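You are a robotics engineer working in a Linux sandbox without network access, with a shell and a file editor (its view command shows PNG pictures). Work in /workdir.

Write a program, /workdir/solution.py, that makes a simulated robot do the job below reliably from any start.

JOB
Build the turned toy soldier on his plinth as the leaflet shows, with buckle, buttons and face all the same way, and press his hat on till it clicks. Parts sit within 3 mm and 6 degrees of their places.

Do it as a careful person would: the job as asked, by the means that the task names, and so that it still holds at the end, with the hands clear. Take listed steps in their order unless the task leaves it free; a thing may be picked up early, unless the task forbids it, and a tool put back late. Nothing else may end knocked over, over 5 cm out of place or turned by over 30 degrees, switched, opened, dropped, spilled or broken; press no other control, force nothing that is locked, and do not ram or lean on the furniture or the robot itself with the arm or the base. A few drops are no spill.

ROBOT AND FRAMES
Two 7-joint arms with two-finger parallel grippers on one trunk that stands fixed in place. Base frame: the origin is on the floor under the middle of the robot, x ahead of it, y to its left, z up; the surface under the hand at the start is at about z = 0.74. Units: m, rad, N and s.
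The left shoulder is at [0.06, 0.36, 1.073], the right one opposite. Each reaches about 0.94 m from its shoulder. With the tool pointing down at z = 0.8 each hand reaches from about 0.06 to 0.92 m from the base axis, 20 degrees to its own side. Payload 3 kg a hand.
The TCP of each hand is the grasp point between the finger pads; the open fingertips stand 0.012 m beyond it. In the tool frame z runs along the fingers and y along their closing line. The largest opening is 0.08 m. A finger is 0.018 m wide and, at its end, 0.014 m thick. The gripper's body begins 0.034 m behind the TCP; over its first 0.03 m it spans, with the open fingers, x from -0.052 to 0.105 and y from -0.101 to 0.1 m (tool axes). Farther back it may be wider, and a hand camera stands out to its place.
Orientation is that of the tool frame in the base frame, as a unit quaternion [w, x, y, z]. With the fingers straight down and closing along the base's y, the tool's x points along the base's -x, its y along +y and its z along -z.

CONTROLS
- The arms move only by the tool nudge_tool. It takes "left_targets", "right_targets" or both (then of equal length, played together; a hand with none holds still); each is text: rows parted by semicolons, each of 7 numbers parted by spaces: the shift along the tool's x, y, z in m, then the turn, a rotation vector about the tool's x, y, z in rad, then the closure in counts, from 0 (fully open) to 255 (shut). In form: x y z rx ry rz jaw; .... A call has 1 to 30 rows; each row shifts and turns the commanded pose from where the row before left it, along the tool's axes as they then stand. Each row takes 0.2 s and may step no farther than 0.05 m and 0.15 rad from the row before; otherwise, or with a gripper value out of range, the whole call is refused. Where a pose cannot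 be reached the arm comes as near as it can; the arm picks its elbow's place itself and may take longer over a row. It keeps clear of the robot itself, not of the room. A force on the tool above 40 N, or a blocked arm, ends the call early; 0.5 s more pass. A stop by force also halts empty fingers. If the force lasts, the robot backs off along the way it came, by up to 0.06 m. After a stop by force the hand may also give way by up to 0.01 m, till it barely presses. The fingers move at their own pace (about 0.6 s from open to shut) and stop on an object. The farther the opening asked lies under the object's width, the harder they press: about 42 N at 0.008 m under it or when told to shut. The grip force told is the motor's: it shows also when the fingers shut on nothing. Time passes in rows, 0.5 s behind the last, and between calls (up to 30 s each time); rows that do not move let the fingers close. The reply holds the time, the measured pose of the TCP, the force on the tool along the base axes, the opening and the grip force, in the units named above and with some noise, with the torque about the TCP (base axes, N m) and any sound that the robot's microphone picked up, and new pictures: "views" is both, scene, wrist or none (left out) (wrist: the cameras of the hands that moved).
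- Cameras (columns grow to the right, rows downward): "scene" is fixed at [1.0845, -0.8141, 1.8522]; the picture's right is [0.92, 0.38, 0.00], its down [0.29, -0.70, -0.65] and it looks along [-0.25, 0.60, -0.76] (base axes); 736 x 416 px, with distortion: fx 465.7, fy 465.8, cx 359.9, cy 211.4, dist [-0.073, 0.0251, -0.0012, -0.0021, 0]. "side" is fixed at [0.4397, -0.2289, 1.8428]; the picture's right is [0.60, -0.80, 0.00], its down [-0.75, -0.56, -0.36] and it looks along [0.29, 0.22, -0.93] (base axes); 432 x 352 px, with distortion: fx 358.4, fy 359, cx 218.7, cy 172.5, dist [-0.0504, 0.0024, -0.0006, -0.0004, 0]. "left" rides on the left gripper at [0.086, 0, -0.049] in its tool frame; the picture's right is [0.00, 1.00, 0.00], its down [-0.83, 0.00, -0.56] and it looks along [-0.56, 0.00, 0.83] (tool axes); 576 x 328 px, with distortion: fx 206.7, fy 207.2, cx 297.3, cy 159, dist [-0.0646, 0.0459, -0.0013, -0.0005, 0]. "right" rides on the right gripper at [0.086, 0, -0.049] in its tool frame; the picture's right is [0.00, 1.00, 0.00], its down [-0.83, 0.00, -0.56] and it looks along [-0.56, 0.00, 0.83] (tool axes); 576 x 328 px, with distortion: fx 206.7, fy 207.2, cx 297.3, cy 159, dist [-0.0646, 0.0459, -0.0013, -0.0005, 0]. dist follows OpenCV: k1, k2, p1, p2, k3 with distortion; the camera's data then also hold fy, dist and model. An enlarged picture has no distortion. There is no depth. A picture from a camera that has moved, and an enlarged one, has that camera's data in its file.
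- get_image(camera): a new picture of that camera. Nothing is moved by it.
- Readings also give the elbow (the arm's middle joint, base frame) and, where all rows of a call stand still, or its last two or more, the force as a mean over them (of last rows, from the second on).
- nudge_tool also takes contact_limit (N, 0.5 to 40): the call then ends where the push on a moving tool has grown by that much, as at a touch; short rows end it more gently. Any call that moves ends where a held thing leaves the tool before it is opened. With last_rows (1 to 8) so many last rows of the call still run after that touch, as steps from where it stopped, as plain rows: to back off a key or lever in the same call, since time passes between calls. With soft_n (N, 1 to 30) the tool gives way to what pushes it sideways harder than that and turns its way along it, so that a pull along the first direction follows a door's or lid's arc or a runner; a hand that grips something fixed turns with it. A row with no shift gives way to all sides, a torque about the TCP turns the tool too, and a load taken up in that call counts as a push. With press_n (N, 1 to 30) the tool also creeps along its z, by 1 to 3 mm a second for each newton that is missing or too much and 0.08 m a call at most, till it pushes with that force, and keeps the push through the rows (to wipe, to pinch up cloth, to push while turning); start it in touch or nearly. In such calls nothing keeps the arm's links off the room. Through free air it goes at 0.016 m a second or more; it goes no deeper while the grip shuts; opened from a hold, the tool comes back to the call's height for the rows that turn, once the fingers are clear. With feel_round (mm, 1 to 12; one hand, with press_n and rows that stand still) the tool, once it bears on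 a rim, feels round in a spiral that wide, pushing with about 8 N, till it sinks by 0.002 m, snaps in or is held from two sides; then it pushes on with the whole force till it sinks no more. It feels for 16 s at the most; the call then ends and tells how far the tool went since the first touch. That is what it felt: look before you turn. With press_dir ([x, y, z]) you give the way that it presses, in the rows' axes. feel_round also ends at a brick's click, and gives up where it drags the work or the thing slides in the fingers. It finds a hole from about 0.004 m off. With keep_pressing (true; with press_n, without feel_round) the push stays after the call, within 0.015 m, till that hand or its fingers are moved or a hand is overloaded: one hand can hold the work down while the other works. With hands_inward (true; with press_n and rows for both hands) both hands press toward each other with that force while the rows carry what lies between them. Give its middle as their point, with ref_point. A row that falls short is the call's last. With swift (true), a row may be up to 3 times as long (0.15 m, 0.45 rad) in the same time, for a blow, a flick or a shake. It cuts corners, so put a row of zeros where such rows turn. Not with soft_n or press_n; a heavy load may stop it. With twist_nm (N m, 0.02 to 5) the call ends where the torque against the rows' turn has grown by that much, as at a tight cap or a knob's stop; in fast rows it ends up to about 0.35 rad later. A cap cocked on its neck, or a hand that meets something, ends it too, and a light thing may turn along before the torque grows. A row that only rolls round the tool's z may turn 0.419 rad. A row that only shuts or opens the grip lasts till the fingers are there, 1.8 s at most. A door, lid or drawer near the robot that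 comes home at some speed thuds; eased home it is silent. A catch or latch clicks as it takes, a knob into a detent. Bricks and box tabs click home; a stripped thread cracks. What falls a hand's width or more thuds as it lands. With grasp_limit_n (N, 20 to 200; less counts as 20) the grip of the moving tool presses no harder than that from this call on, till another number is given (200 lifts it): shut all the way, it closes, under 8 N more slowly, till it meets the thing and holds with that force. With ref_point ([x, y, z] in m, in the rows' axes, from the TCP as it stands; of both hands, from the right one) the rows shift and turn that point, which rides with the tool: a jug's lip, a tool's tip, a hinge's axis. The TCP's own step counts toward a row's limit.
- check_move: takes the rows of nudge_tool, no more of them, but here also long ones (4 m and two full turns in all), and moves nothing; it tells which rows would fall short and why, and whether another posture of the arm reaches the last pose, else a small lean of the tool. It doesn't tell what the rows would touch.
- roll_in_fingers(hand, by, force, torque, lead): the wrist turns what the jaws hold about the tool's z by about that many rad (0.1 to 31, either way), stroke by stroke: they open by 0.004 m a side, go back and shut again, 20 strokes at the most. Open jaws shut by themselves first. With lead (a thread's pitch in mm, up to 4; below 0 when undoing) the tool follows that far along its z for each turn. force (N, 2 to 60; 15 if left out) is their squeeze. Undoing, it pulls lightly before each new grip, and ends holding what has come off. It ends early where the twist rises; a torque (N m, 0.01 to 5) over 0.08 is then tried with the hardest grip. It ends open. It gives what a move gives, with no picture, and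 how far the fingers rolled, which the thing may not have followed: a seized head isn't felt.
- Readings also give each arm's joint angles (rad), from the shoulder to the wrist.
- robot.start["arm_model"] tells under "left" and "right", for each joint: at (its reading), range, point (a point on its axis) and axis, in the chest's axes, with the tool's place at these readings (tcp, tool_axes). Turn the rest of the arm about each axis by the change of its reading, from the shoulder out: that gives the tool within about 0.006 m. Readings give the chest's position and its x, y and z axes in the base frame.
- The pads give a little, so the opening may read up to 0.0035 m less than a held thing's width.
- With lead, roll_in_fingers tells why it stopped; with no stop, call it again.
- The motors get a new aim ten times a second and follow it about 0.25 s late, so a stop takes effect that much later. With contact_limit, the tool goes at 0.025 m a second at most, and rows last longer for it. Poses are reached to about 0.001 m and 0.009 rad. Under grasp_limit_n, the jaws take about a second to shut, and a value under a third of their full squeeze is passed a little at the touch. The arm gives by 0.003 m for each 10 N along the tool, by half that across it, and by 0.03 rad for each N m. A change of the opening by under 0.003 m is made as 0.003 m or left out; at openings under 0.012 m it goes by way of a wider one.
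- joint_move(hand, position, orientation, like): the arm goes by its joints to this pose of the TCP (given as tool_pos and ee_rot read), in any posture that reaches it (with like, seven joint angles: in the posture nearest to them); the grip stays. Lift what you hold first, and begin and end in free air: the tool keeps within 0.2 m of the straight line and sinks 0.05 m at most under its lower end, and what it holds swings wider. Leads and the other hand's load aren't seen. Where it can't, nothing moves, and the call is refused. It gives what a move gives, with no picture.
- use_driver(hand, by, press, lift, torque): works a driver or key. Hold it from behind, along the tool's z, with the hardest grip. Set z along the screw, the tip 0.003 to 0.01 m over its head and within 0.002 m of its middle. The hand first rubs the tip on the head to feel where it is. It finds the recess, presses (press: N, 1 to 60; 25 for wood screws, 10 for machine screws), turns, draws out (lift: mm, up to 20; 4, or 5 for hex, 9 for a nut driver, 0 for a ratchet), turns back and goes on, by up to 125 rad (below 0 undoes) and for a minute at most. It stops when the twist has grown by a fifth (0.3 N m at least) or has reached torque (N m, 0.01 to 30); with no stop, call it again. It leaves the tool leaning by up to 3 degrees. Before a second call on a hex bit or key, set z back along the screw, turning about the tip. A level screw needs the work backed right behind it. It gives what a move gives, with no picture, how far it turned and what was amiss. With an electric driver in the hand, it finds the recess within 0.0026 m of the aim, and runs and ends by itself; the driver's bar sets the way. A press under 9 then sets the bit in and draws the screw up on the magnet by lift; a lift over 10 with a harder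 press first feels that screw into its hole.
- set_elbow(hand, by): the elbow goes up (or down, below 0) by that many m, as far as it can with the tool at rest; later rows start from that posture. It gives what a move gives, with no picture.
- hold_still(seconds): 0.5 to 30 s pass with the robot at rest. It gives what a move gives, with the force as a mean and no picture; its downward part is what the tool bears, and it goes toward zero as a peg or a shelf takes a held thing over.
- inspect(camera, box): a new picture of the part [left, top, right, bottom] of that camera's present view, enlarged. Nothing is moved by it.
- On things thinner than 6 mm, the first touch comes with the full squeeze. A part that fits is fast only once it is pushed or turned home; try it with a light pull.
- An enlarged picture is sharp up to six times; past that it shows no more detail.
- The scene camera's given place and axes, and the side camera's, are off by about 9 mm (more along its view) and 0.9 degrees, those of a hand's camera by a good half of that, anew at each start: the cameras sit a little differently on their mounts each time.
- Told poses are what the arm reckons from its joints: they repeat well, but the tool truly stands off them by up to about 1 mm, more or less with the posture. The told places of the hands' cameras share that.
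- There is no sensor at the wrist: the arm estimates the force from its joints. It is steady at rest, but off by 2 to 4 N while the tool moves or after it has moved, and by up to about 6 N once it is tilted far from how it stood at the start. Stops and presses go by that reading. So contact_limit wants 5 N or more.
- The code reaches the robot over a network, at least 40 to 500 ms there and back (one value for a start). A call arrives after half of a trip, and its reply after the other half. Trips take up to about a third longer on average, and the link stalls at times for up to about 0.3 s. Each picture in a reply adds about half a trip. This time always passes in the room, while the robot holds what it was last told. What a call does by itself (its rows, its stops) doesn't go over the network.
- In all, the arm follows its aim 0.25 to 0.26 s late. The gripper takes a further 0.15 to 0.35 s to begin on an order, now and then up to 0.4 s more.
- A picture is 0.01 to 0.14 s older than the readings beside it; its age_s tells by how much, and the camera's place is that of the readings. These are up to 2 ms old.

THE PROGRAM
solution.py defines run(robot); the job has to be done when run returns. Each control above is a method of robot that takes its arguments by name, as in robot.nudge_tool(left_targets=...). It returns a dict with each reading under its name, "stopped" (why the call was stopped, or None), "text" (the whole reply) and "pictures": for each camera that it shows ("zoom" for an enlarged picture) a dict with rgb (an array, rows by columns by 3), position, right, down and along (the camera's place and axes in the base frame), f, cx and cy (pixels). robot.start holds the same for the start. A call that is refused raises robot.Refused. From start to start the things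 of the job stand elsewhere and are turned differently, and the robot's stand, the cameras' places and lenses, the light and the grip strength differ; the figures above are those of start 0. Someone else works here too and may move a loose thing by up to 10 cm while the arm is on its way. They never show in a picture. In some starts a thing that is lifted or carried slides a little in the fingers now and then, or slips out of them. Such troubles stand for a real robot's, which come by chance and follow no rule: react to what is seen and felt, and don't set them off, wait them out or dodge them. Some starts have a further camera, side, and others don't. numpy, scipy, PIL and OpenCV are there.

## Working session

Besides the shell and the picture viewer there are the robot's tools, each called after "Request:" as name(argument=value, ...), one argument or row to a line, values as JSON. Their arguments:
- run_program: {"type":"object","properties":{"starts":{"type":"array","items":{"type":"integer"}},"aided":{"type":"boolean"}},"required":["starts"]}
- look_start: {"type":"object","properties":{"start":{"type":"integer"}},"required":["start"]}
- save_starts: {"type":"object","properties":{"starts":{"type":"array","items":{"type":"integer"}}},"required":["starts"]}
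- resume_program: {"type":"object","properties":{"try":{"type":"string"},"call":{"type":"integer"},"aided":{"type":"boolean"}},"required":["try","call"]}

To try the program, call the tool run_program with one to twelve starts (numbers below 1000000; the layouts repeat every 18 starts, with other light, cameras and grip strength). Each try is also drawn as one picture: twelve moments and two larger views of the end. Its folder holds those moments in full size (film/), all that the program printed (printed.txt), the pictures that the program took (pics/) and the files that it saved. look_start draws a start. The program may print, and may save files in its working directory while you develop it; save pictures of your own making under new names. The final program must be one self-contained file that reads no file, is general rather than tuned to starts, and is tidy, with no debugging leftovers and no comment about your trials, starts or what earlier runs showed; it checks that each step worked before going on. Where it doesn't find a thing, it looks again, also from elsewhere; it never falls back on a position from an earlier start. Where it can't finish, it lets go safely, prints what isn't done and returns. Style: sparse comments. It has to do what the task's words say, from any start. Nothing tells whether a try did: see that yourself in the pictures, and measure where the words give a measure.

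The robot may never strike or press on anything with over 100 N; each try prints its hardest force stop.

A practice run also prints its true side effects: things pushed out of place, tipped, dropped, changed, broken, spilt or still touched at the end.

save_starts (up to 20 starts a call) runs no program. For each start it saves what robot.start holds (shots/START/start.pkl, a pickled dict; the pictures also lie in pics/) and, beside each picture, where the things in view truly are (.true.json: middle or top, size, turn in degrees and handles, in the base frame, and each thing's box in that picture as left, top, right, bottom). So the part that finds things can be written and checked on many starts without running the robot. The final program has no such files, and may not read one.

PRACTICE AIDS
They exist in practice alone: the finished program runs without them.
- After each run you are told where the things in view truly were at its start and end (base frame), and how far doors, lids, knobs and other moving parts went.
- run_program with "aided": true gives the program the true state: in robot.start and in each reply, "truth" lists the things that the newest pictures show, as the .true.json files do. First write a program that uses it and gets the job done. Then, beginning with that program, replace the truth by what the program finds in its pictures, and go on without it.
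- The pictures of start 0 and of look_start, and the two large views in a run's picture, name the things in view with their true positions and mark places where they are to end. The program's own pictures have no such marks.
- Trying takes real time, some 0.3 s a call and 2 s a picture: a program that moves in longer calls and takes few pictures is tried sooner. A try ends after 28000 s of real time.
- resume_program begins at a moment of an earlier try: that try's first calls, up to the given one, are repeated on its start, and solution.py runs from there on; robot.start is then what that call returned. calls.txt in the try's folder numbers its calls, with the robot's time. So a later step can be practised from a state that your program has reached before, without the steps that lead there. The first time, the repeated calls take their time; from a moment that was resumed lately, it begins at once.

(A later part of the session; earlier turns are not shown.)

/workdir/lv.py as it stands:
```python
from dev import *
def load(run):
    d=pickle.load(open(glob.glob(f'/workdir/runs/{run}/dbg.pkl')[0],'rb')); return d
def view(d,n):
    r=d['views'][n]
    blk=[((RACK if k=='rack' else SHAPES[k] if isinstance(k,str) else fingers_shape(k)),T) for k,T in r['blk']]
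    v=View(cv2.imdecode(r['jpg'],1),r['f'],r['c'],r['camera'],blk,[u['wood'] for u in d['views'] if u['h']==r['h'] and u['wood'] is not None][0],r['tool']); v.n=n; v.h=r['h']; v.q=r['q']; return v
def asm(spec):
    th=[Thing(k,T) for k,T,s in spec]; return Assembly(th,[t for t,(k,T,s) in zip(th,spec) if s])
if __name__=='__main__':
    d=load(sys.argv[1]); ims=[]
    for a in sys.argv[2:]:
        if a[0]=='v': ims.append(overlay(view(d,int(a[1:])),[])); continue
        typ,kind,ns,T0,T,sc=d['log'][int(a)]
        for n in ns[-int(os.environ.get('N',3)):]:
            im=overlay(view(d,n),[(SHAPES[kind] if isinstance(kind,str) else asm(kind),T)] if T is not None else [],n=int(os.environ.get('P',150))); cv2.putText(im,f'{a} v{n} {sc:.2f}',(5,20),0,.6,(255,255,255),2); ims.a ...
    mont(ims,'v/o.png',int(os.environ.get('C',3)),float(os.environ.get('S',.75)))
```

Request:
run_program(
  starts=[178,179,180,181,182,183,184,185,186,187,188,206],
)

```text
start 178: the program ran to its end; ended at 1414 s after 865 calls; force stops 0; side effects: none; picture: runs/053_start178/film.png
truly, at the start (base frame, m): dowelled plinth middle [0.722, -0.023, 0.787], turned 171.0 degrees; boot middle [0.601, 0.12, 0.753], turned -23.0 degrees; trouser leg middle [0.615, 0.349, 0.766], turned 119.0 degrees; boot middle [0.617, 0.306, 0.762], turned 176.0 degrees; trouser leg middle [0.791, 0.318, 0.766], turned -77.0 degrees; coat skirt middle [0.695, 0.202, 0.768], turned -146.0 degrees; belt middle [0.728, 0.403, 0.749], turned 132.0 degrees; buttoned chest middle [0.835, 0.111, 0.771], turned -129.0 degrees; shoulder yoke middle [0.859, 0.386, 0.759], turned -104.0 degrees; arm middle [0.894, -0.168, 0.754], turned -175.0 degrees; arm middle [0.898, -0.358,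 0.753], turned -128.0 degrees; painted head middle [0.575, -0.325, 0.765], turned -2.0 degrees; hat brim middle [0.672, -0.388, 0.759], turned -93.0 degrees; plume middle [0.842, -0.432, 0.768], turned -23.0 degrees; tall hat middle [0.836, -0.344, 0.766], turned 151.0 degrees; soldier body board middle [0.728, 0.257, 0.744], turned -92.0 degrees
truly, at the end (base frame, m): dowelled plinth middle [0.722, -0.023, 0.787], turned 171.0 degrees; boot middle [0.735, -0.024, 0.775], turned 33.0 degrees; trouser leg middle [0.708, -0.02, 0.805], turned 57.0 degrees; boot middle [0.709, -0.021, 0.775], turned 43.0 degrees; trouser leg middle [0.735, -0.025, 0.805], turned -82.0 degrees; coat skirt middle [0.722, -0.022, 0.841], turned 171.0 degrees; belt middle [0.721, -0.022, 0.844], turned -10.0 degrees; buttoned chest middle [0.722, -0.022, 0.874], turned -9.0 degrees; shoulder yoke middle [0.722, -0.022, 0.902], turned 170.0 degrees; arm middle [0.757, -0.028, 0.876], turned -119.0 degrees; arm middle [0.685, -0.015, 0.876], turned 78.0 degrees; painted head middle [0.722, -0.022, 0.925], turned -10.0 degrees; hat brim middle [0.722, -0.022, 0.936], turned -93.0 degrees; plume middle [0.722, -0.021, 0.98], turned 26.0 degrees; tall hat middle [0.722, -0.022, 0.956], turned -144.0 degrees
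Looking again: the leg is not where it was

start 179: the program ran to its end; ended at 1302 s after 853 calls; force stops 0; side effects: none; picture: runs/053_start179/film.png
truly, at the start (base frame, m): dowelled plinth middle [0.715, 0.008, 0.787], turned 101.0 degrees; boot middle [0.58, 0.307, 0.753], turned 98.0 degrees; trouser leg middle [0.842, 0.505, 0.757], turned -32.0 degrees; boot middle [0.72, 0.445, 0.762], turned -128.0 degrees; trouser leg middle [0.828, 0.416, 0.766], turned -92.0 degrees; coat skirt middle [0.741, 0.294, 0.768], turned 55.0 degrees; belt middle [0.645, 0.497, 0.749], turned -152.0 degrees; buttoned chest middle [0.83, 0.246, 0.774], turned -141.0 degrees; shoulder yoke middle [0.861, 0.364, 0.76], turned 5.0 degrees; arm middle [0.809, -0.168, 0.758], turned -31.0 degrees; arm middle [0.819, -0.109, 0.758], turned -78.0 degrees; painted head middle [0.577, -0.328, 0.765], turned -128.0 degrees; hat brim middle [0.682, -0.321, 0.759], turned -88.0 degrees; plume middle [0.721, -0.256, 0.768], turned 166.0 degrees; tall hat middle [0.791, -0.357, 0.766], turned -117.0 degrees; soldier head board middle [0.754, -0.234, 0.758], turned -88.0 degrees
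truly, at the end (base frame, m): dowelled plinth middle [0.714, 0.009, 0.787], turned 102.0 degrees; boot middle [0.716, -0.003, 0.775], turned 3.0 degrees; trouser leg middle [0.711, 0.023, 0.805], turned -132.0 degrees; boot middle [0.711, 0.023, 0.775], turned -119.0 degrees; trouser leg middle [0.716, -0.004, 0.805], turned -168.0 degrees; coat skirt middle [0.714, 0.01, 0.841], turned 101.0 degrees; belt middle [0.714, 0.01, 0.844], turned -79.0 degrees; buttoned chest middle [0.714, 0.01, 0.874], turned -79.0 degrees; shoulder yoke middle [0.714, 0.01, 0.902], turned -79.0 degrees; arm middle [0.707, 0.047, 0.876], turned -169.0 degrees; arm middle [0.721, -0.026, 0.876], turned -166.0 degrees; painted head middle [0.714, 0.01, 0.925], turned -80.0 degrees; hat brim middle [0.714, 0.01, 0.936], turned -73.0 degrees; plume middle [0.713, 0.01, 0.98], turned 162.0 degrees; tall hat middle [0.714, 0.01, 0.956], turned -92.0 degrees
Looking again: the part has slipped out of the fingers

start 180: the program ran to its end; ended at 1446 s after 809 calls; force stops 0; side effects: none; picture: runs/053_start180/film.png
truly, at the start (base frame, m): dowelled plinth middle [0.694, 0.064, 0.787], turned 148.0 degrees; boot middle [0.618, 0.276, 0.762], turned -117.0 degrees; trouser leg middle [0.615, 0.342, 0.766], turned 70.0 degrees; boot middle [0.633, 0.473, 0.753], turned 121.0 degrees; trouser leg middle [0.82, 0.458, 0.751], turned 0.0 degrees; coat skirt middle [0.747, 0.203, 0.768], turned -88.0 degrees; belt middle [0.759, 0.39, 0.753], turned -120.0 degrees; buttoned chest middle [0.889, 0.418, 0.77], turned 75.0 degrees; shoulder yoke middle [0.734, 0.46, 0.751], turned -169.0 degrees; arm middle [0.895, -0.366, 0.749], turned 145.0 degrees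; arm middle [0.795, -0.172, 0.758], turned -146.0 degrees; painted head middle [0.652, -0.212, 0.774], turned 152.0 degrees; hat brim middle [0.657, -0.343, 0.759], turned -93.0 degrees; plume middle [0.82, -0.3, 0.768], turned 102.0 degrees; tall hat middle [0.757, -0.383, 0.766], turned 172.0 degrees; soldier body board middle [0.74, 0.303, 0.744], turned -90.0 degrees
truly, at the end (base frame, m): dowelled plinth middle [0.693, 0.063, 0.787], turned 147.0 degrees; boot middle [0.704, 0.056, 0.775], turned -141.0 degrees; trouser leg middle [0.704, 0.055, 0.805], turned 17.0 degrees; boot middle [0.682, 0.07, 0.775], turned -100.0 degrees; trouser leg middle [0.681, 0.07, 0.805], turned -172.0 degrees; coat skirt middle [0.693, 0.063, 0.841], turned -34.0 degrees; belt middle [0.692, 0.063, 0.844], turned -34.0 degrees; buttoned chest middle [0.693, 0.063, 0.874], turned -34.0 degrees; shoulder yoke middle [0.693, 0.063, 0.902], turned 147.0 degrees; arm middle [0.663, 0.083, 0.876], turned 37.0 degrees; arm middle [0.724, 0.042, 0.876], turned -164.0 degrees; painted head middle [0.693, 0.062, 0.925], turned -33.0 degrees; hat brim middle [0.694, 0.063, 0.936], turned -94.0 degrees; plume middle [0.694, 0.062, 0.98], turned -172.0 degrees; tall hat middle [0.693, 0.062, 0.956], turned -174.0 degrees

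start 181: the program ran to its end; ended at 1439 s after 786 calls; force stops 0; side effects: none; picture: runs/053_start181/film.png
truly, at the start (base frame, m): dowelled plinth middle [0.744, -0.025, 0.787], turned -84.0 degrees; boot middle [0.582, 0.156, 0.762], turned -99.0 degrees; trouser leg middle [0.736, 0.334, 0.766], turned 140.0 degrees; boot middle [0.644, 0.244, 0.762], turned -95.0 degrees; trouser leg middle [0.671, 0.41, 0.751], turned 178.0 degrees; coat skirt middle [0.72, 0.191, 0.768], turned -83.0 degrees; belt middle [0.83, 0.404, 0.744], turned -110.0 degrees; buttoned chest middle [0.91, 0.269, 0.765], turned -32.0 degrees; shoulder yoke middle [0.743, 0.262, 0.76], turned 5.0 degrees; arm middle [0.92, -0.285, 0.748], turned -138.0 degrees; arm middle [0.942, -0.425, 0.748], turned -169.0 degrees; painted head middle [0.647, -0.251, 0.774], turned -57.0 degrees; hat brim middle [0.665, -0.393, 0.759], turned -90.0 degrees; plume middle [0.818, -0.466, 0.759], turned 93.0 degrees; tall hat middle [0.761, -0.429, 0.766], turned -41.0 degrees; soldier head board middle [0.74, -0.308, 0.758], turned -90.0 degrees
truly, at the end (base frame, m): dowelled plinth middle [0.745, -0.024, 0.787], turned -84.0 degrees; boot middle [0.746, -0.037, 0.775], turned 162.0 degrees; trouser leg middle [0.746, -0.037, 0.805], turned 147.0 degrees; boot middle [0.743, -0.01, 0.775], turned -64.0 degrees; trouser leg middle [0.744, -0.01, 0.805], turned -164.0 degrees; coat skirt middle [0.745, -0.024, 0.841], turned -86.0 degrees; belt middle [0.745, -0.024, 0.844], turned -86.0 degrees; buttoned chest middle [0.996, 0.256, 0.765], turned -31.0 degrees; shoulder yoke middle [0.743, 0.262, 0.76], turned 5.0 degrees; arm middle [0.92, -0.285, 0.748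], turned -138.0 degrees; arm middle [0.942, -0.425, 0.748], turned -169.0 degrees; painted head middle [0.647, -0.251, 0.774], turned -57.0 degrees; hat brim middle [0.665, -0.393, 0.759], turned -90.0 degrees; plume middle [0.818, -0.466, 0.759], turned 93.0 degrees; tall hat middle [0.761, -0.429, 0.766], turned -41.0 degrees
Looking again: the chest is not where it was
Looking again: no chest is to be seen
Looking again: no way to take the chest
Looking again: no place to look at the chest from
Looking again: no chest is to be seen
Looking again: no place to look at the chest from
Looking again: no way to take the chest
Looking again: no chest is to be seen
Looking again: no way to take the chest
Looking again: the chest is not where it was
Looking again: no chest is to be seen
Looking again: no way to take the chest
Looking again: no chest is to be seen
Looking again: no chest is to be seen
Not built in: chest, yoke, arm, arm, head, brim, hat, plume

start 182: the program ran to its end; ended at 1425 s after 794 calls; force stops 0; side effects: none; picture: runs/053_start182/film.png
truly, at the start (base frame, m): dowelled plinth middle [0.724, -0.02, 0.787], turned -90.0 degrees; boot middle [0.641, 0.154, 0.762], turned -63.0 degrees; trouser leg middle [0.767, 0.341, 0.766], turned 116.0 degrees; boot middle [0.637, 0.235, 0.762], turned 149.0 degrees; trouser leg middle [0.638, 0.421, 0.757], turned -114.0 degrees; coat skirt middle [0.727, 0.163, 0.768], turned -87.0 degrees; belt middle [0.758, 0.273, 0.753], turned -115.0 degrees; buttoned chest middle [0.904, 0.244, 0.765], turned -95.0 degrees; shoulder yoke middle [0.855, 0.354, 0.76], turned -163.0 degrees; arm middle [0.93, -0.305, 0.748], turned -122.0 degrees; arm middle [0.857, -0.184, 0.755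], turned -167.0 degrees; painted head middle [0.611, -0.177, 0.774], turned -41.0 degrees; hat brim middle [0.665, -0.393, 0.759], turned -90.0 degrees; plume middle [0.753, -0.327, 0.768], turned 81.0 degrees; tall hat middle [0.777, -0.377, 0.766], turned -114.0 degrees; soldier body board middle [0.74, 0.253, 0.744], turned -90.0 degrees
truly, at the end (base frame, m): dowelled plinth middle [0.723, -0.02, 0.787], turned -91.0 degrees; boot middle [0.722, -0.033, 0.775], turned -106.0 degrees; trouser leg middle [0.723, -0.033, 0.805], turned 145.0 degrees; boot middle [0.723, -0.006, 0.775], turned -112.0 degrees; trouser leg middle [0.723, -0.007, 0.805], turned 154.0 degrees; coat skirt middle [0.723, -0.02, 0.841], turned -90.0 degrees; belt middle [0.723, -0.02, 0.844], turned -90.0 degrees; buttoned chest middle [0.723, -0.02, 0.874], turned -90.0 degrees; shoulder yoke middle [0.723, -0.02, 0.902], turned -90.0 degrees; arm middle [0.724, 0.016, 0.876], turned 62.0 degrees; arm middle [0.724, -0.056, 0.876], turned -162.0 degrees; painted head middle [0.724, -0.02, 0.925], turned -88.0 degrees; hat brim middle [0.724, -0.021, 0.936], turned -21.0 degrees; plume middle [0.723, -0.021, 0.98], turned 127.0 degrees; tall hat middle [0.724, -0.02, 0.956], turned -47.0 degrees

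start 183: the program ran to its end; ended at 1755 s after 981 calls; force stops 0; side effects: none; picture: runs/053_start183/film.png
truly, at the start (base frame, m): dowelled plinth middle [0.732, -0.019, 0.787], turned -50.0 degrees; boot middle [0.606, 0.31, 0.762], turned -165.0 degrees; trouser leg middle [0.846, 0.258, 0.766], turned 65.0 degrees; boot middle [0.59, 0.39, 0.751], turned -98.0 degrees; trouser leg middle [0.864, 0.418, 0.751], turned -15.0 degrees; coat skirt middle [0.593, 0.1, 0.759], turned -123.0 degrees; belt middle [0.743, 0.396, 0.753], turned 110.0 degrees; buttoned chest middle [0.79, 0.163, 0.774], turned 57.0 degrees; shoulder yoke middle [0.8, 0.332, 0.76], turned -104.0 degrees; arm middle [0.869, -0.293, 0.757], turned 6.0 degrees; arm middle [0.904, -0.195, 0.748], turned -156.0 degrees; painted head middle [0.574, -0.361, 0.765], turned -40.0 degrees; hat brim middle [0.665, -0.393, 0.759], turned -90.0 degrees; plume middle [0.789, -0.321, 0.768], turned 169.0 degrees; tall hat middle [0.843, -0.426, 0.766], turned 23.0 degrees; soldier body board middle [0.73, 0.295, 0.744], turned -106.0 degrees
truly, at the end (base frame, m): dowelled plinth middle [0.732, -0.018, 0.787], turned -51.0 degrees; boot middle [0.741, -0.028, 0.775], turned -112.0 degrees; trouser leg middle [0.741, -0.028, 0.805], turned 79.0 degrees; boot middle [0.724, -0.007, 0.775], turned 151.0 degrees; trouser leg middle [0.724, -0.007, 0.805], turned 31.0 degrees; coat skirt middle [0.732, -0.018, 0.841], turned 130.0 degrees; belt middle [0.733, -0.018, 0.844], turned -50.0 degrees; buttoned chest middle [0.733, -0.018, 0.874], turned -50.0 degrees; shoulder yoke middle [0.733, -0.018, 0.902], turned -51.0 degrees; arm middle [0.756, -0.046, 0.876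], turned -163.0 degrees; arm middle [0.71, 0.009, 0.876], turned 144.0 degrees; painted head middle [0.733, -0.018, 0.925], turned -50.0 degrees; hat brim middle [0.733, -0.017, 0.936], turned -11.0 degrees; plume middle [0.733, -0.018, 0.98], turned -138.0 degrees; tall hat middle [0.733, -0.018, 0.956], turned 54.0 degrees
Looking again: the fingers missed the arm
Looking again: the fingers missed the arm
Looking again: the part has slipped out of the fingers

start 184: the program ran to its end; ended at 1375 s after 872 calls; force stops 0; side effects: none; picture: runs/053_start184/film.png
truly, at the start (base frame, m): dowelled plinth middle [0.728, 0.097, 0.787], turned 162.0 degrees; boot middle [0.698, 0.25, 0.762], turned 119.0 degrees; trouser leg middle [0.617, 0.377, 0.766], turned -5.0 degrees; boot middle [0.651, 0.527, 0.753], turned 110.0 degrees; trouser leg middle [0.622, 0.497, 0.751], turned -177.0 degrees; coat skirt middle [0.584, 0.246, 0.765], turned 151.0 degrees; belt middle [0.736, 0.402, 0.753], turned -4.0 degrees; buttoned chest middle [0.827, 0.229, 0.774], turned -37.0 degrees; shoulder yoke middle [0.818, 0.503, 0.757], turned 116.0 degrees; arm middle [0.874, -0.159, 0.757], turned 171.0 degrees; arm middle [0.854, -0.061, 0.754], turned 156.0 degrees; painted head middle [0.61, -0.366, 0.765], turned 139.0 degrees; hat brim middle [0.665, -0.293, 0.759], turned -90.0 degrees; plume middle [0.723, -0.387, 0.747], turned 117.0 degrees; tall hat middle [0.828, -0.33, 0.766], turned -81.0 degrees; soldier body board middle [0.734, 0.342, 0.744], turned -90.0 degrees
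truly, at the end (base frame, m): dowelled plinth middle [0.728, 0.098, 0.787], turned 162.0 degrees; boot middle [0.741, 0.094, 0.775], turned 123.0 degrees; trouser leg middle [0.741, 0.094, 0.805], turned 6.0 degrees; boot middle [0.715, 0.102, 0.775], turned -71.0 degrees; trouser leg middle [0.715, 0.102, 0.805], turned 167.0 degrees; coat skirt middle [0.728, 0.098, 0.841], turned 162.0 degrees; belt middle [0.729, 0.098, 0.844], turned -18.0 degrees; buttoned chest middle [0.729, 0.098, 0.874], turned -17.0 degrees; shoulder yoke middle [0.729, 0.097, 0.902], turned 162.0 degrees; arm middle [0.694, 0.108, 0.876], turned 153.0 degrees; arm middle [0.764, 0.086, 0.876], turned -173.0 degrees; painted head middle [0.729, 0.097, 0.925], turned -17.0 degrees; hat brim middle [0.729, 0.098, 0.936], turned -40.0 degrees; plume middle [0.729, 0.098, 0.98], turned 64.0 degrees; tall hat middle [0.729, 0.097, 0.956], turned -94.0 degrees

start 185: the program ran to its end; ended at 1346 s after 911 calls; force stops 0; side effects: none; picture: runs/053_start185/film.png
truly, at the start (base frame, m): dowelled plinth middle [0.707, -0.02, 0.787], turned 158.0 degrees; boot middle [0.574, 0.195, 0.753], turned -12.0 degrees; trouser leg middle [0.861, 0.303, 0.766], turned -107.0 degrees; boot middle [0.624, 0.337, 0.762], turned 93.0 degrees; trouser leg middle [0.634, 0.397, 0.757], turned -94.0 degrees; coat skirt middle [0.6, 0.115, 0.765], turned 114.0 degrees; belt middle [0.758, 0.323, 0.753], turned -118.0 degrees; buttoned chest middle [0.827, 0.197, 0.774], turned 3.0 degrees; shoulder yoke middle [0.864, 0.399, 0.751], turned -153.0 degrees; arm middle [0.889, -0.33, 0.755], turned -79.0 degrees; arm middle [0.897, -0.371, 0.753], turned -122.0 degrees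; painted head middle [0.566, -0.2, 0.765], turned 33.0 degrees; hat brim middle [0.674, -0.39, 0.759], turned -88.0 degrees; plume middle [0.787, -0.429, 0.768], turned 28.0 degrees; tall hat middle [0.787, -0.298, 0.766], turned 169.0 degrees; soldier body board middle [0.746, 0.237, 0.744], turned -89.0 degrees
truly, at the end (base frame, m): dowelled plinth middle [0.705, -0.019, 0.787], turned 158.0 degrees; boot middle [0.717, -0.024, 0.775], turned 1.0 degrees; trouser leg middle [0.717, -0.024, 0.805], turned 46.0 degrees; boot middle [0.692, -0.013, 0.775], turned -117.0 degrees; trouser leg middle [0.693, -0.014, 0.805], turned -117.0 degrees; coat skirt middle [0.705, -0.018, 0.841], turned 157.0 degrees; belt middle [0.706, -0.018, 0.844], turned -23.0 degrees; buttoned chest middle [0.705, -0.019, 0.874], turned -22.0 degrees; shoulder yoke middle [0.705, -0.019, 0.902], turned 159.0 degrees; arm middle [0.67, -0.005, 0.876], turned 56.0 degrees; arm middle [0.739, -0.032, 0.876], turned -143.0 degrees; painted head middle [0.704, -0.018, 0.925], turned -21.0 degrees; hat brim middle [0.704, -0.018, 0.936], turned -58.0 degrees; plume middle [0.705, -0.019, 0.98], turned 57.0 degrees; tall hat middle [0.704, -0.018, 0.956], turned -134.0 degrees
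Looking again: the skirt is no longer between the fingers
Looking again: the part has slipped out of the fingers

start 186: the program ran to its end; ended at 1849 s after 1093 calls; force stops 0; side effects: none; picture: runs/053_start186/film.png
truly, at the start (base frame, m): dowelled plinth middle [0.73, -0.081, 0.787], turned 126.0 degrees; boot middle [0.577, 0.147, 0.751], turned 94.0 degrees; trouser leg middle [0.774, 0.28, 0.766], turned 35.0 degrees; boot middle [0.645, 0.356, 0.753], turned -74.0 degrees; trouser leg middle [0.859, 0.244, 0.766], turned 1.0 degrees; coat skirt middle [0.652, 0.083, 0.768], turned -60.0 degrees; belt middle [0.743, 0.359, 0.744], turned 114.0 degrees; buttoned chest middle [0.862, 0.057, 0.77], turned -111.0 degrees; shoulder yoke middle [0.869, 0.341, 0.758], turned 94.0 degrees; arm middle [0.785, -0.256, 0.758], turned -150.0 degrees; arm middle [0.873, -0.246, 0.758], turned -178.0 degrees; painted head middle [0.686, -0.314, 0.774], turned -88.0 degrees; hat brim middle [0.683, -0.437, 0.759], turned -86.0 degrees; plume middle [0.709, -0.511, 0.759], turned -72.0 degrees; tall hat middle [0.755, -0.395, 0.766], turned 136.0 degrees; soldier body board middle [0.74, 0.203, 0.744], turned -90.0 degrees
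truly, at the end (base frame, m): dowelled plinth middle [0.731, -0.08, 0.787], turned 126.0 degrees; boot middle [0.739, -0.091, 0.775], turned 178.0 degrees; trouser leg middle [0.724, -0.069, 0.805], turned -62.0 degrees; boot middle [0.724, -0.069, 0.775], turned 118.0 degrees; trouser leg middle [0.739, -0.091, 0.805], turned -47.0 degrees; coat skirt middle [0.731, -0.08, 0.841], turned -54.0 degrees; belt middle [0.731, -0.08, 0.844], turned -54.0 degrees; buttoned chest middle [0.731, -0.08, 0.874], turned -54.0 degrees; shoulder yoke middle [0.731, -0.08, 0.902], turned 125.0 degrees; arm middle [0.753, -0.11, 0.876], turned -165.0 degrees; arm middle [0.71, -0.05, 0.876], turned 68.0 degrees; painted head middle [0.731, -0.08, 0.925], turned -55.0 degrees; hat brim middle [0.731, -0.08, 0.936], turned -19.0 degrees; plume middle [0.731, -0.081, 0.98], turned -5.0 degrees; tall hat middle [0.731, -0.08, 0.956], turned 174.0 degrees
Looking again: the boot is not where it was
Looking again: the boot is not where it was
Looking again: the boot is not where it was
Looking again: the boot is not where it was
Looking again: the boot is not where it was
Looking again: no way to take the belt
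Looking again: stopped in row 5 (left hand): the force on the tool changed by as much as was asked; the commanded pose now lies on the row's line, as far along as the tool got
Looking again: stopped in row 4 (left hand): the force on the tool changed by as much as was asked; the commanded pose now lies on the row's line, as far along as the tool got
Looking again: stopped in row 5 (left hand): the force on the tool changed by as much as was asked; the commanded pose now lies on the row's line, as far along as the tool got

start 187: the program ran to its end; ended at 1535 s after 960 calls; force stops 0; side effects: none; picture: runs/053_start187/film.png
truly, at the start (base frame, m): dowelled plinth middle [0.672, -0.037, 0.787], turned -156.0 degrees; boot middle [0.575, 0.382, 0.753], turned 3.0 degrees; trouser leg middle [0.644, 0.297, 0.766], turned -121.0 degrees; boot middle [0.757, 0.414, 0.751], turned 167.0 degrees; trouser leg middle [0.752, 0.309, 0.766], turned -108.0 degrees; coat skirt middle [0.607, 0.217, 0.767], turned -168.0 degrees; belt middle [0.682, 0.396, 0.752], turned -82.0 degrees; buttoned chest middle [0.85, 0.11, 0.771], turned -140.0 degrees; shoulder yoke middle [0.863, 0.301, 0.76], turned -178.0 degrees; arm middle [0.908, -0.303, 0.748], turned 140.0 degrees; arm middle [0.828, -0.185, 0.757], turned -71.0 degrees; painted head middle [0.609, -0.226, 0.774], turned -123.0 degrees; hat brim middle [0.665, -0.393, 0.759], turned -90.0 degrees; plume middle [0.801, -0.461, 0.759], turned 161.0 degrees; tall hat middle [0.778, -0.362, 0.766], turned 97.0 degrees; soldier head board middle [0.74, -0.308, 0.758], turned -90.0 degrees
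truly, at the end (base frame, m): dowelled plinth middle [0.67, -0.039, 0.787], turned -157.0 degrees; boot middle [0.658, -0.044, 0.775], turned -104.0 degrees; trouser leg middle [0.657, -0.044, 0.805], turned -118.0 degrees; boot middle [0.682, -0.034, 0.775], turned 45.0 degrees; trouser leg middle [0.682, -0.034, 0.805], turned 152.0 degrees; coat skirt middle [0.67, -0.039, 0.841], turned -156.0 degrees; belt middle [0.67, -0.04, 0.844], turned -156.0 degrees; buttoned chest middle [0.67, -0.039, 0.874], turned -156.0 degrees; shoulder yoke middle [0.67, -0.039, 0.902], turned -154.0 degrees; arm middle [0.703, -0.023, 0.876], turned -163.0 degrees; arm middle [0.637, -0.055, 0.876], turned -146.0 degrees; painted head middle [0.67, -0.039, 0.925], turned -156.0 degrees; hat brim middle [0.671, -0.039, 0.936], turned -37.0 degrees; plume middle [0.671, -0.039, 0.98], turned 174.0 degrees; tall hat middle [0.67, -0.039, 0.956], turned 158.0 degrees
Looking again: the part has slipped out of the fingers
Looking again: the part has slipped out of the fingers

start 188: the program ran to its end; ended at 1406 s after 879 calls; force stops 0; side effects: none; picture: runs/053_start188/film.png
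truly, at the start (base frame, m): dowelled plinth middle [0.646, 0.037, 0.787], turned 161.0 degrees; boot middle [0.567, 0.331, 0.753], turned 170.0 degrees; trouser leg middle [0.627, 0.475, 0.757], turned 178.0 degrees; boot middle [0.78, 0.455, 0.751], turned -178.0 degrees; trouser leg middle [0.747, 0.453, 0.751], turned -2.0 degrees; coat skirt middle [0.758, 0.189, 0.768], turned 19.0 degrees; belt middle [0.646, 0.313, 0.753], turned 140.0 degrees; buttoned chest middle [0.857, 0.16, 0.772], turned 67.0 degrees; shoulder yoke middle [0.865, 0.413, 0.76], turned -177.0 degrees; arm middle [0.882, -0.217, 0.754], turned 105.0 degrees; arm middle [0.887, -0.35, 0.756], turned -57.0 degrees; painted head middle [0.675, -0.189, 0.774], turned -170.0 degrees; hat brim middle [0.684, -0.38, 0.759], turned -78.0 degrees; plume middle [0.73, -0.268, 0.768], turned -149.0 degrees; tall hat middle [0.654, -0.312, 0.766], turned 7.0 degrees; soldier head board middle [0.74, -0.282, 0.758], turned -78.0 degrees
truly, at the end (base frame, m): dowelled plinth middle [0.645, 0.038, 0.787], turned 162.0 degrees; boot middle [0.658, 0.034, 0.775], turned 154.0 degrees; trouser leg middle [0.632, 0.042, 0.805], turned 139.0 degrees; boot middle [0.633, 0.042, 0.775], turned 96.0 degrees; trouser leg middle [0.658, 0.035, 0.805], turned 15.0 degrees; coat skirt middle [0.646, 0.039, 0.841], turned -18.0 degrees; belt middle [0.645, 0.039, 0.844], turned -18.0 degrees; buttoned chest middle [0.645, 0.039, 0.874], turned -19.0 degrees; shoulder yoke middle [0.646, 0.039, 0.902], turned 161.0 degrees; arm middle [0.611, 0.051, 0.876], turned 54.0 degrees; arm middle [0.68, 0.027, 0.876], turned -125.0 degrees; painted head middle [0.646, 0.04, 0.925], turned -19.0 degrees; hat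 brim middle [0.645, 0.04, 0.936], turned -47.0 degrees; plume middle [0.646, 0.04, 0.98], turned -122.0 degrees; tall hat middle [0.646, 0.04, 0.956], turned 58.0 degrees
Looking again: the boot has moved

start 206: the program ran to its end; ended at 1528 s after 874 calls; force stops 0; side effects: none; picture: runs/053_start206/film.png
truly, at the start (base frame, m): dowelled plinth middle [0.646, 0.037, 0.787], turned 161.0 degrees; boot middle [0.567, 0.331, 0.753], turned 170.0 degrees; trouser leg middle [0.627, 0.475, 0.757], turned 178.0 degrees; boot middle [0.78, 0.455, 0.751], turned -178.0 degrees; trouser leg middle [0.747, 0.453, 0.751], turned -2.0 degrees; coat skirt middle [0.758, 0.189, 0.768], turned 19.0 degrees; belt middle [0.646, 0.313, 0.753], turned 140.0 degrees; buttoned chest middle [0.857, 0.16, 0.772], turned 67.0 degrees; shoulder yoke middle [0.865, 0.413, 0.76], turned -177.0 degrees; arm middle [0.882, -0.217, 0.754], turned 105.0 degrees; arm middle [0.887, -0.35, 0.756], turned -57.0 degrees; painted head middle [0.675, -0.189, 0.774], turned -170.0 degrees; hat brim middle [0.684, -0.38, 0.759], turned -78.0 degrees; plume middle [0.73, -0.268, 0.768], turned -149.0 degrees; tall hat middle [0.654, -0.312, 0.766], turned 7.0 degrees; soldier head board middle [0.74, -0.282, 0.758], turned -78.0 degrees
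truly, at the end (base frame, m): dowelled plinth middle [0.648, 0.037, 0.787], turned 162.0 degrees; boot middle [0.661, 0.033, 0.775], turned -127.0 degrees; trouser leg middle [0.635, 0.042, 0.805], turned -64.0 degrees; boot middle [0.635, 0.041, 0.775], turned 91.0 degrees; trouser leg middle [0.661, 0.033, 0.805], turned 16.0 degrees; coat skirt middle [0.648, 0.037, 0.841], turned -19.0 degrees; belt middle [0.648, 0.037, 0.844], turned -19.0 degrees; buttoned chest middle [0.648, 0.037, 0.874], turned -19.0 degrees; shoulder yoke middle [0.648, 0.037, 0.902], turned 161.0 degrees; arm middle [0.614, 0.049, 0.876], turned 55.0 degrees; arm middle [0.683, 0.025, 0.876], turned -110.0 degrees; painted head middle [0.649, 0.037, 0.925], turned -19.0 degrees; hat brim middle [0.649, 0.038, 0.936], turned -55.0 degrees; plume middle [0.649, 0.037, 0.98], turned -93.0 degrees; tall hat middle [0.649, 0.037, 0.956], turned 33.0 degrees
Looking again: the belt is not where it was
```

View /workdir/runs/053_start181/film.png

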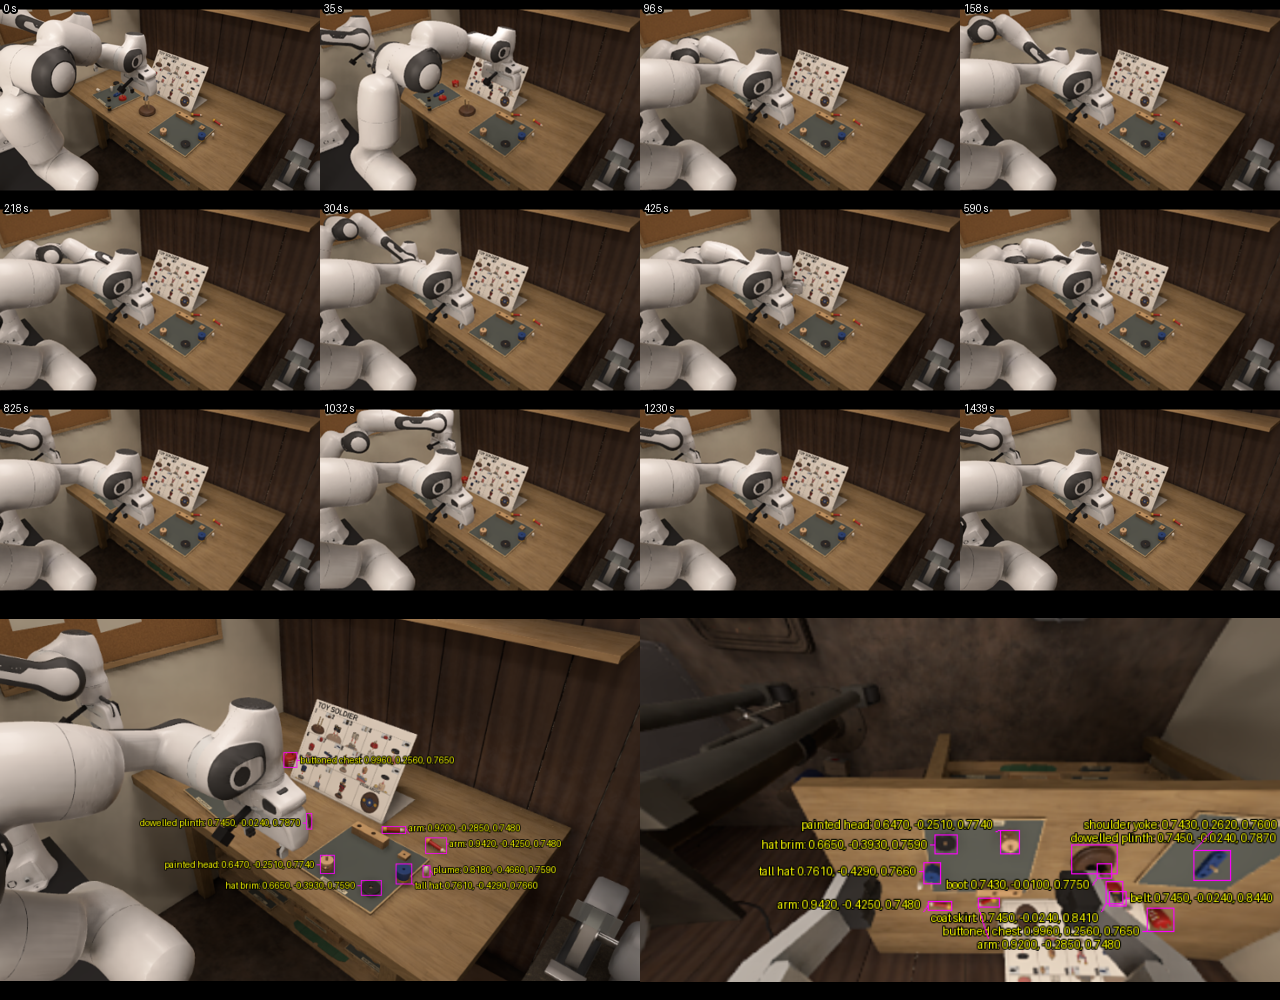

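```bash
cd /workdir && cp solution.py bak/final053.py && cat fr.py t_last.py && for s in 181 183 186; do ls runs/053_start$s; ls runs/053_start$s/pics | wc -l; done; head -20 runs/053_start183/calls.txt | cut -c1-200
```

```text
"""views of a final-build run"""
import json, glob, os, functools
from lv import *
class Run:
    def __init__(s,name):
        s.d=f'/workdir/runs/{name}/pics'
        s.ns=sorted(int(os.path.basename(f).split('_')[0]) for f in glob.glob(s.d+'/*_zoom.json'))
        s.mount={}; s.wood={}
        for k in (0,3):
            vs=[s.raw(n) for n in s.ns[k:k+3]]
            h=int(vs[0].camera[1,3]<0)
            s.mount[h],sh=true_mount(vs,[0.016,0.08,0.08])
        for n in s.ns[6:22]:
            v=s.raw(n)
            if v.f<400:
                h=int(v.camera[1,3]<0)
                if h not in s.wood: s.wood[h]=table_tint(s.pic(n,h))
    def raw(s,n):
        j=json.load(open(f'{s.d}/{n:03d}_zoom.json'))
        rgb=cv2.imread(f'{s.d}/{n:03d}_zoom.png')[...,::-1].copy()
        return View(rgb,j['f'],(j['cx'],j['cy']),pose(j['position'],squared(np.c_[j['right'],j['down'],j['along']])))
    def pic(s,n,h=1,w=80):
        v=s.raw(n); tool=v.camera@inv(MOUNT)
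        return View(v.rgb,v.f,v.centre,tool@s.mount[h],[(fingers_shape(w),tool)],s.wood.get(h),tool)
import sys, json, glob, os, numpy as np, cv2
s,a,b=sys.argv[1],int(sys.argv[2]),int(sys.argv[3])
fs=sorted(glob.glob(f'runs/{s}/pics/*_zoom.json'),key=lambda f:int(os.path.basename(f).split('_')[0]))
print(len(fs))
ims=[]
for f in fs[a:(b or None)]:
    im=cv2.imread(f[:-5]+'.png'); im=cv2.resize(im,(300,int(300*im.shape[0]/im.shape[1])))
    c=np.zeros((172,300,3),np.uint8); h=min(172,im.shape[0]); c[:h]=im[:h]
    cv2.putText(c,os.path.basename(f).split('_')[0],(4,14),0,0.5,(0,255,255),1)
    ims.append(c)
while len(ims)%5: ims.append(ims[0]*0)
cv2.imwrite('v/o.png',np.vstack([np.hstack(ims[i:i+5]) for i in range(0,len(ims),5)]))
calls.txt
film
film.png
pics
printed.txt
solution.py
590
calls.txt
film
film.png
pics
printed.txt
solution.py
510
calls.txt
film
film.png
pics
printed.txt
solution.py
648
1 1.2 s hold_still
2 2.5 s hold_still
3 5.0 s joint_move
4 7.0 s joint_move
5 10.2 s joint_move
6 11.8 s nudge_tool
7 13.1 s hold_still
8 13.4 s inspect
9 15.3 s nudge_tool
10 16.6 s hold_still
11 16.9 s inspect
12 17.3 s inspect
13 21.2 s joint_move
14 24.2 s joint_move
15 26.4 s nudge_tool
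16 27.7 s hold_still
17 28.0 s inspect
18 29.7 s nudge_tool
19 31.0 s hold_still
20 31.3 s inspect
```

```bash
cd /workdir && cat src/d_kin.py; cat lv.py
```

```text
# ---------------------------------------------------------------- the arms' geometry

class Chain:
    """One arm's joints. All methods take many postures at once."""

    def __init__(self, model, chest):
        self.at = np.array(model["at"])
        self.low, self.high = np.array(model["range"]).T
        self.points = apply(chest, model["point"])
        self.axes = unit(np.array(model["axis"]) @ chest[:3, :3].T)
        self.tool = chest @ pose(model["tcp"], squared(np.array(model["tool_axes"]).T))
        self.shoulder = self.points[0]
        self.skews = np.cross(np.eye(3), self.axes[:, None])

    def forward(self, q):
        """The tool's pose, and each joint's point and axis."""
        turn = q - self.at
        R, p = np.tile(np.eye(3), (len(q), 1, 1)), np.zeros((len(q), 3))
        points, axes = [], []
        for k, K in enumerate(self.skews):
            points.append(p + R @ self.points[k])
            axes.append(R @ self.axes[k])
            s, c = np.sin(turn[:, k, None, None]), np.cos(turn[:, k, None, None])
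            R = R @ (np.eye(3) + s * K + (1 - c) * (K @ K))
            p = points[-1] - R @ self.points[k]
        T = np.tile(np.eye(4), (len(q), 1, 1))
        T[:, :3, :3], T[:, :3, 3] = R @ self.tool[:3, :3], p + R @ self.tool[:3, 3]
        return T, np.stack(points, 1), np.stack(axes, 1)

    def solve(self, targets, q, rounds=30, margin=0.07):
        """Postures near q that reach the targets, and whether they do."""
        low, high = self.low + margin, self.high - margin
        low[3] = ELBOW_STRAIGHTEST + margin
        q = np.clip(q, low, high)
        scale = np.array([1, 1, 1, 0.2, 0.2, 0.2])
        for k in range(rounds + 1):
            T, points, axes = self.forward(q)
            miss = np.c_[targets[..., :3, 3] - T[:, :3, 3],
                         rotvec(targets[..., :3, :3] @ T[:, :3, :3].transpose(0, 2, 1))] * scale
            reached = np.linalg.norm(miss, axis=1) < 0.3 * MM
            if k == rounds or reached.all():
                return q, reached
            J = np.dstack([np.cross(axes, T[:, None, :3, 3] - points), axes]) * scale
            damping = (2e-5 + 0.05 * (miss ** 2).sum(1))[:, None, None] * np.eye(6)
            for _ in range(2):
                step = (J @ np.linalg.solve(J.transpose(0, 2, 1) @ J + damping, miss[..., None]))[..., 0]
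                J = J * ~(((q <= low) & (step < 0)) | ((q >= high) & (step > 0)))[..., None]
            q = np.clip(q + np.clip(step, -0.5, 0.5), low, high)
from dev import *
def load(run):
    d=pickle.load(open(glob.glob(f'/workdir/runs/{run}/dbg.pkl')[0],'rb')); return d
def view(d,n):
    r=d['views'][n]
    blk=[((RACK if k=='rack' else SHAPES[k] if isinstance(k,str) else fingers_shape(k)),T) for k,T in r['blk']]
    v=View(cv2.imdecode(r['jpg'],1),r['f'],r['c'],r['camera'],blk,[u['wood'] for u in d['views'] if u['h']==r['h'] and u['wood'] is not None][0],r['tool']); v.n=n; v.h=r['h']; v.q=r['q']; return v
def asm(spec):
    th=[Thing(k,T) for k,T,s in spec]; return Assembly(th,[t for t,(k,T,s) in zip(th,spec) if s])
if __name__=='__main__':
    d=load(sys.argv[1]); ims=[]
    for a in sys.argv[2:]:
        if a[0]=='v': ims.append(overlay(view(d,int(a[1:])),[])); continue
        typ,kind,ns,T0,T,sc=d['log'][int(a)]
        for n in ns[-int(os.environ.get('N',3)):]:
            im=overlay(view(d,n),[(SHAPES[kind] if isinstance(kind,str) else asm(kind),T)] if T is not None else [],n=int(os.environ.get('P',150))); cv2.putText(im,f'{a} v{n} {sc:.2f}',(5,20),0,.6,(255,255,255),2); ims.append(im)
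    mont(ims,'v/o.png',int(os.environ.get('C',3)),float(os.environ.get('S',.75)))
```

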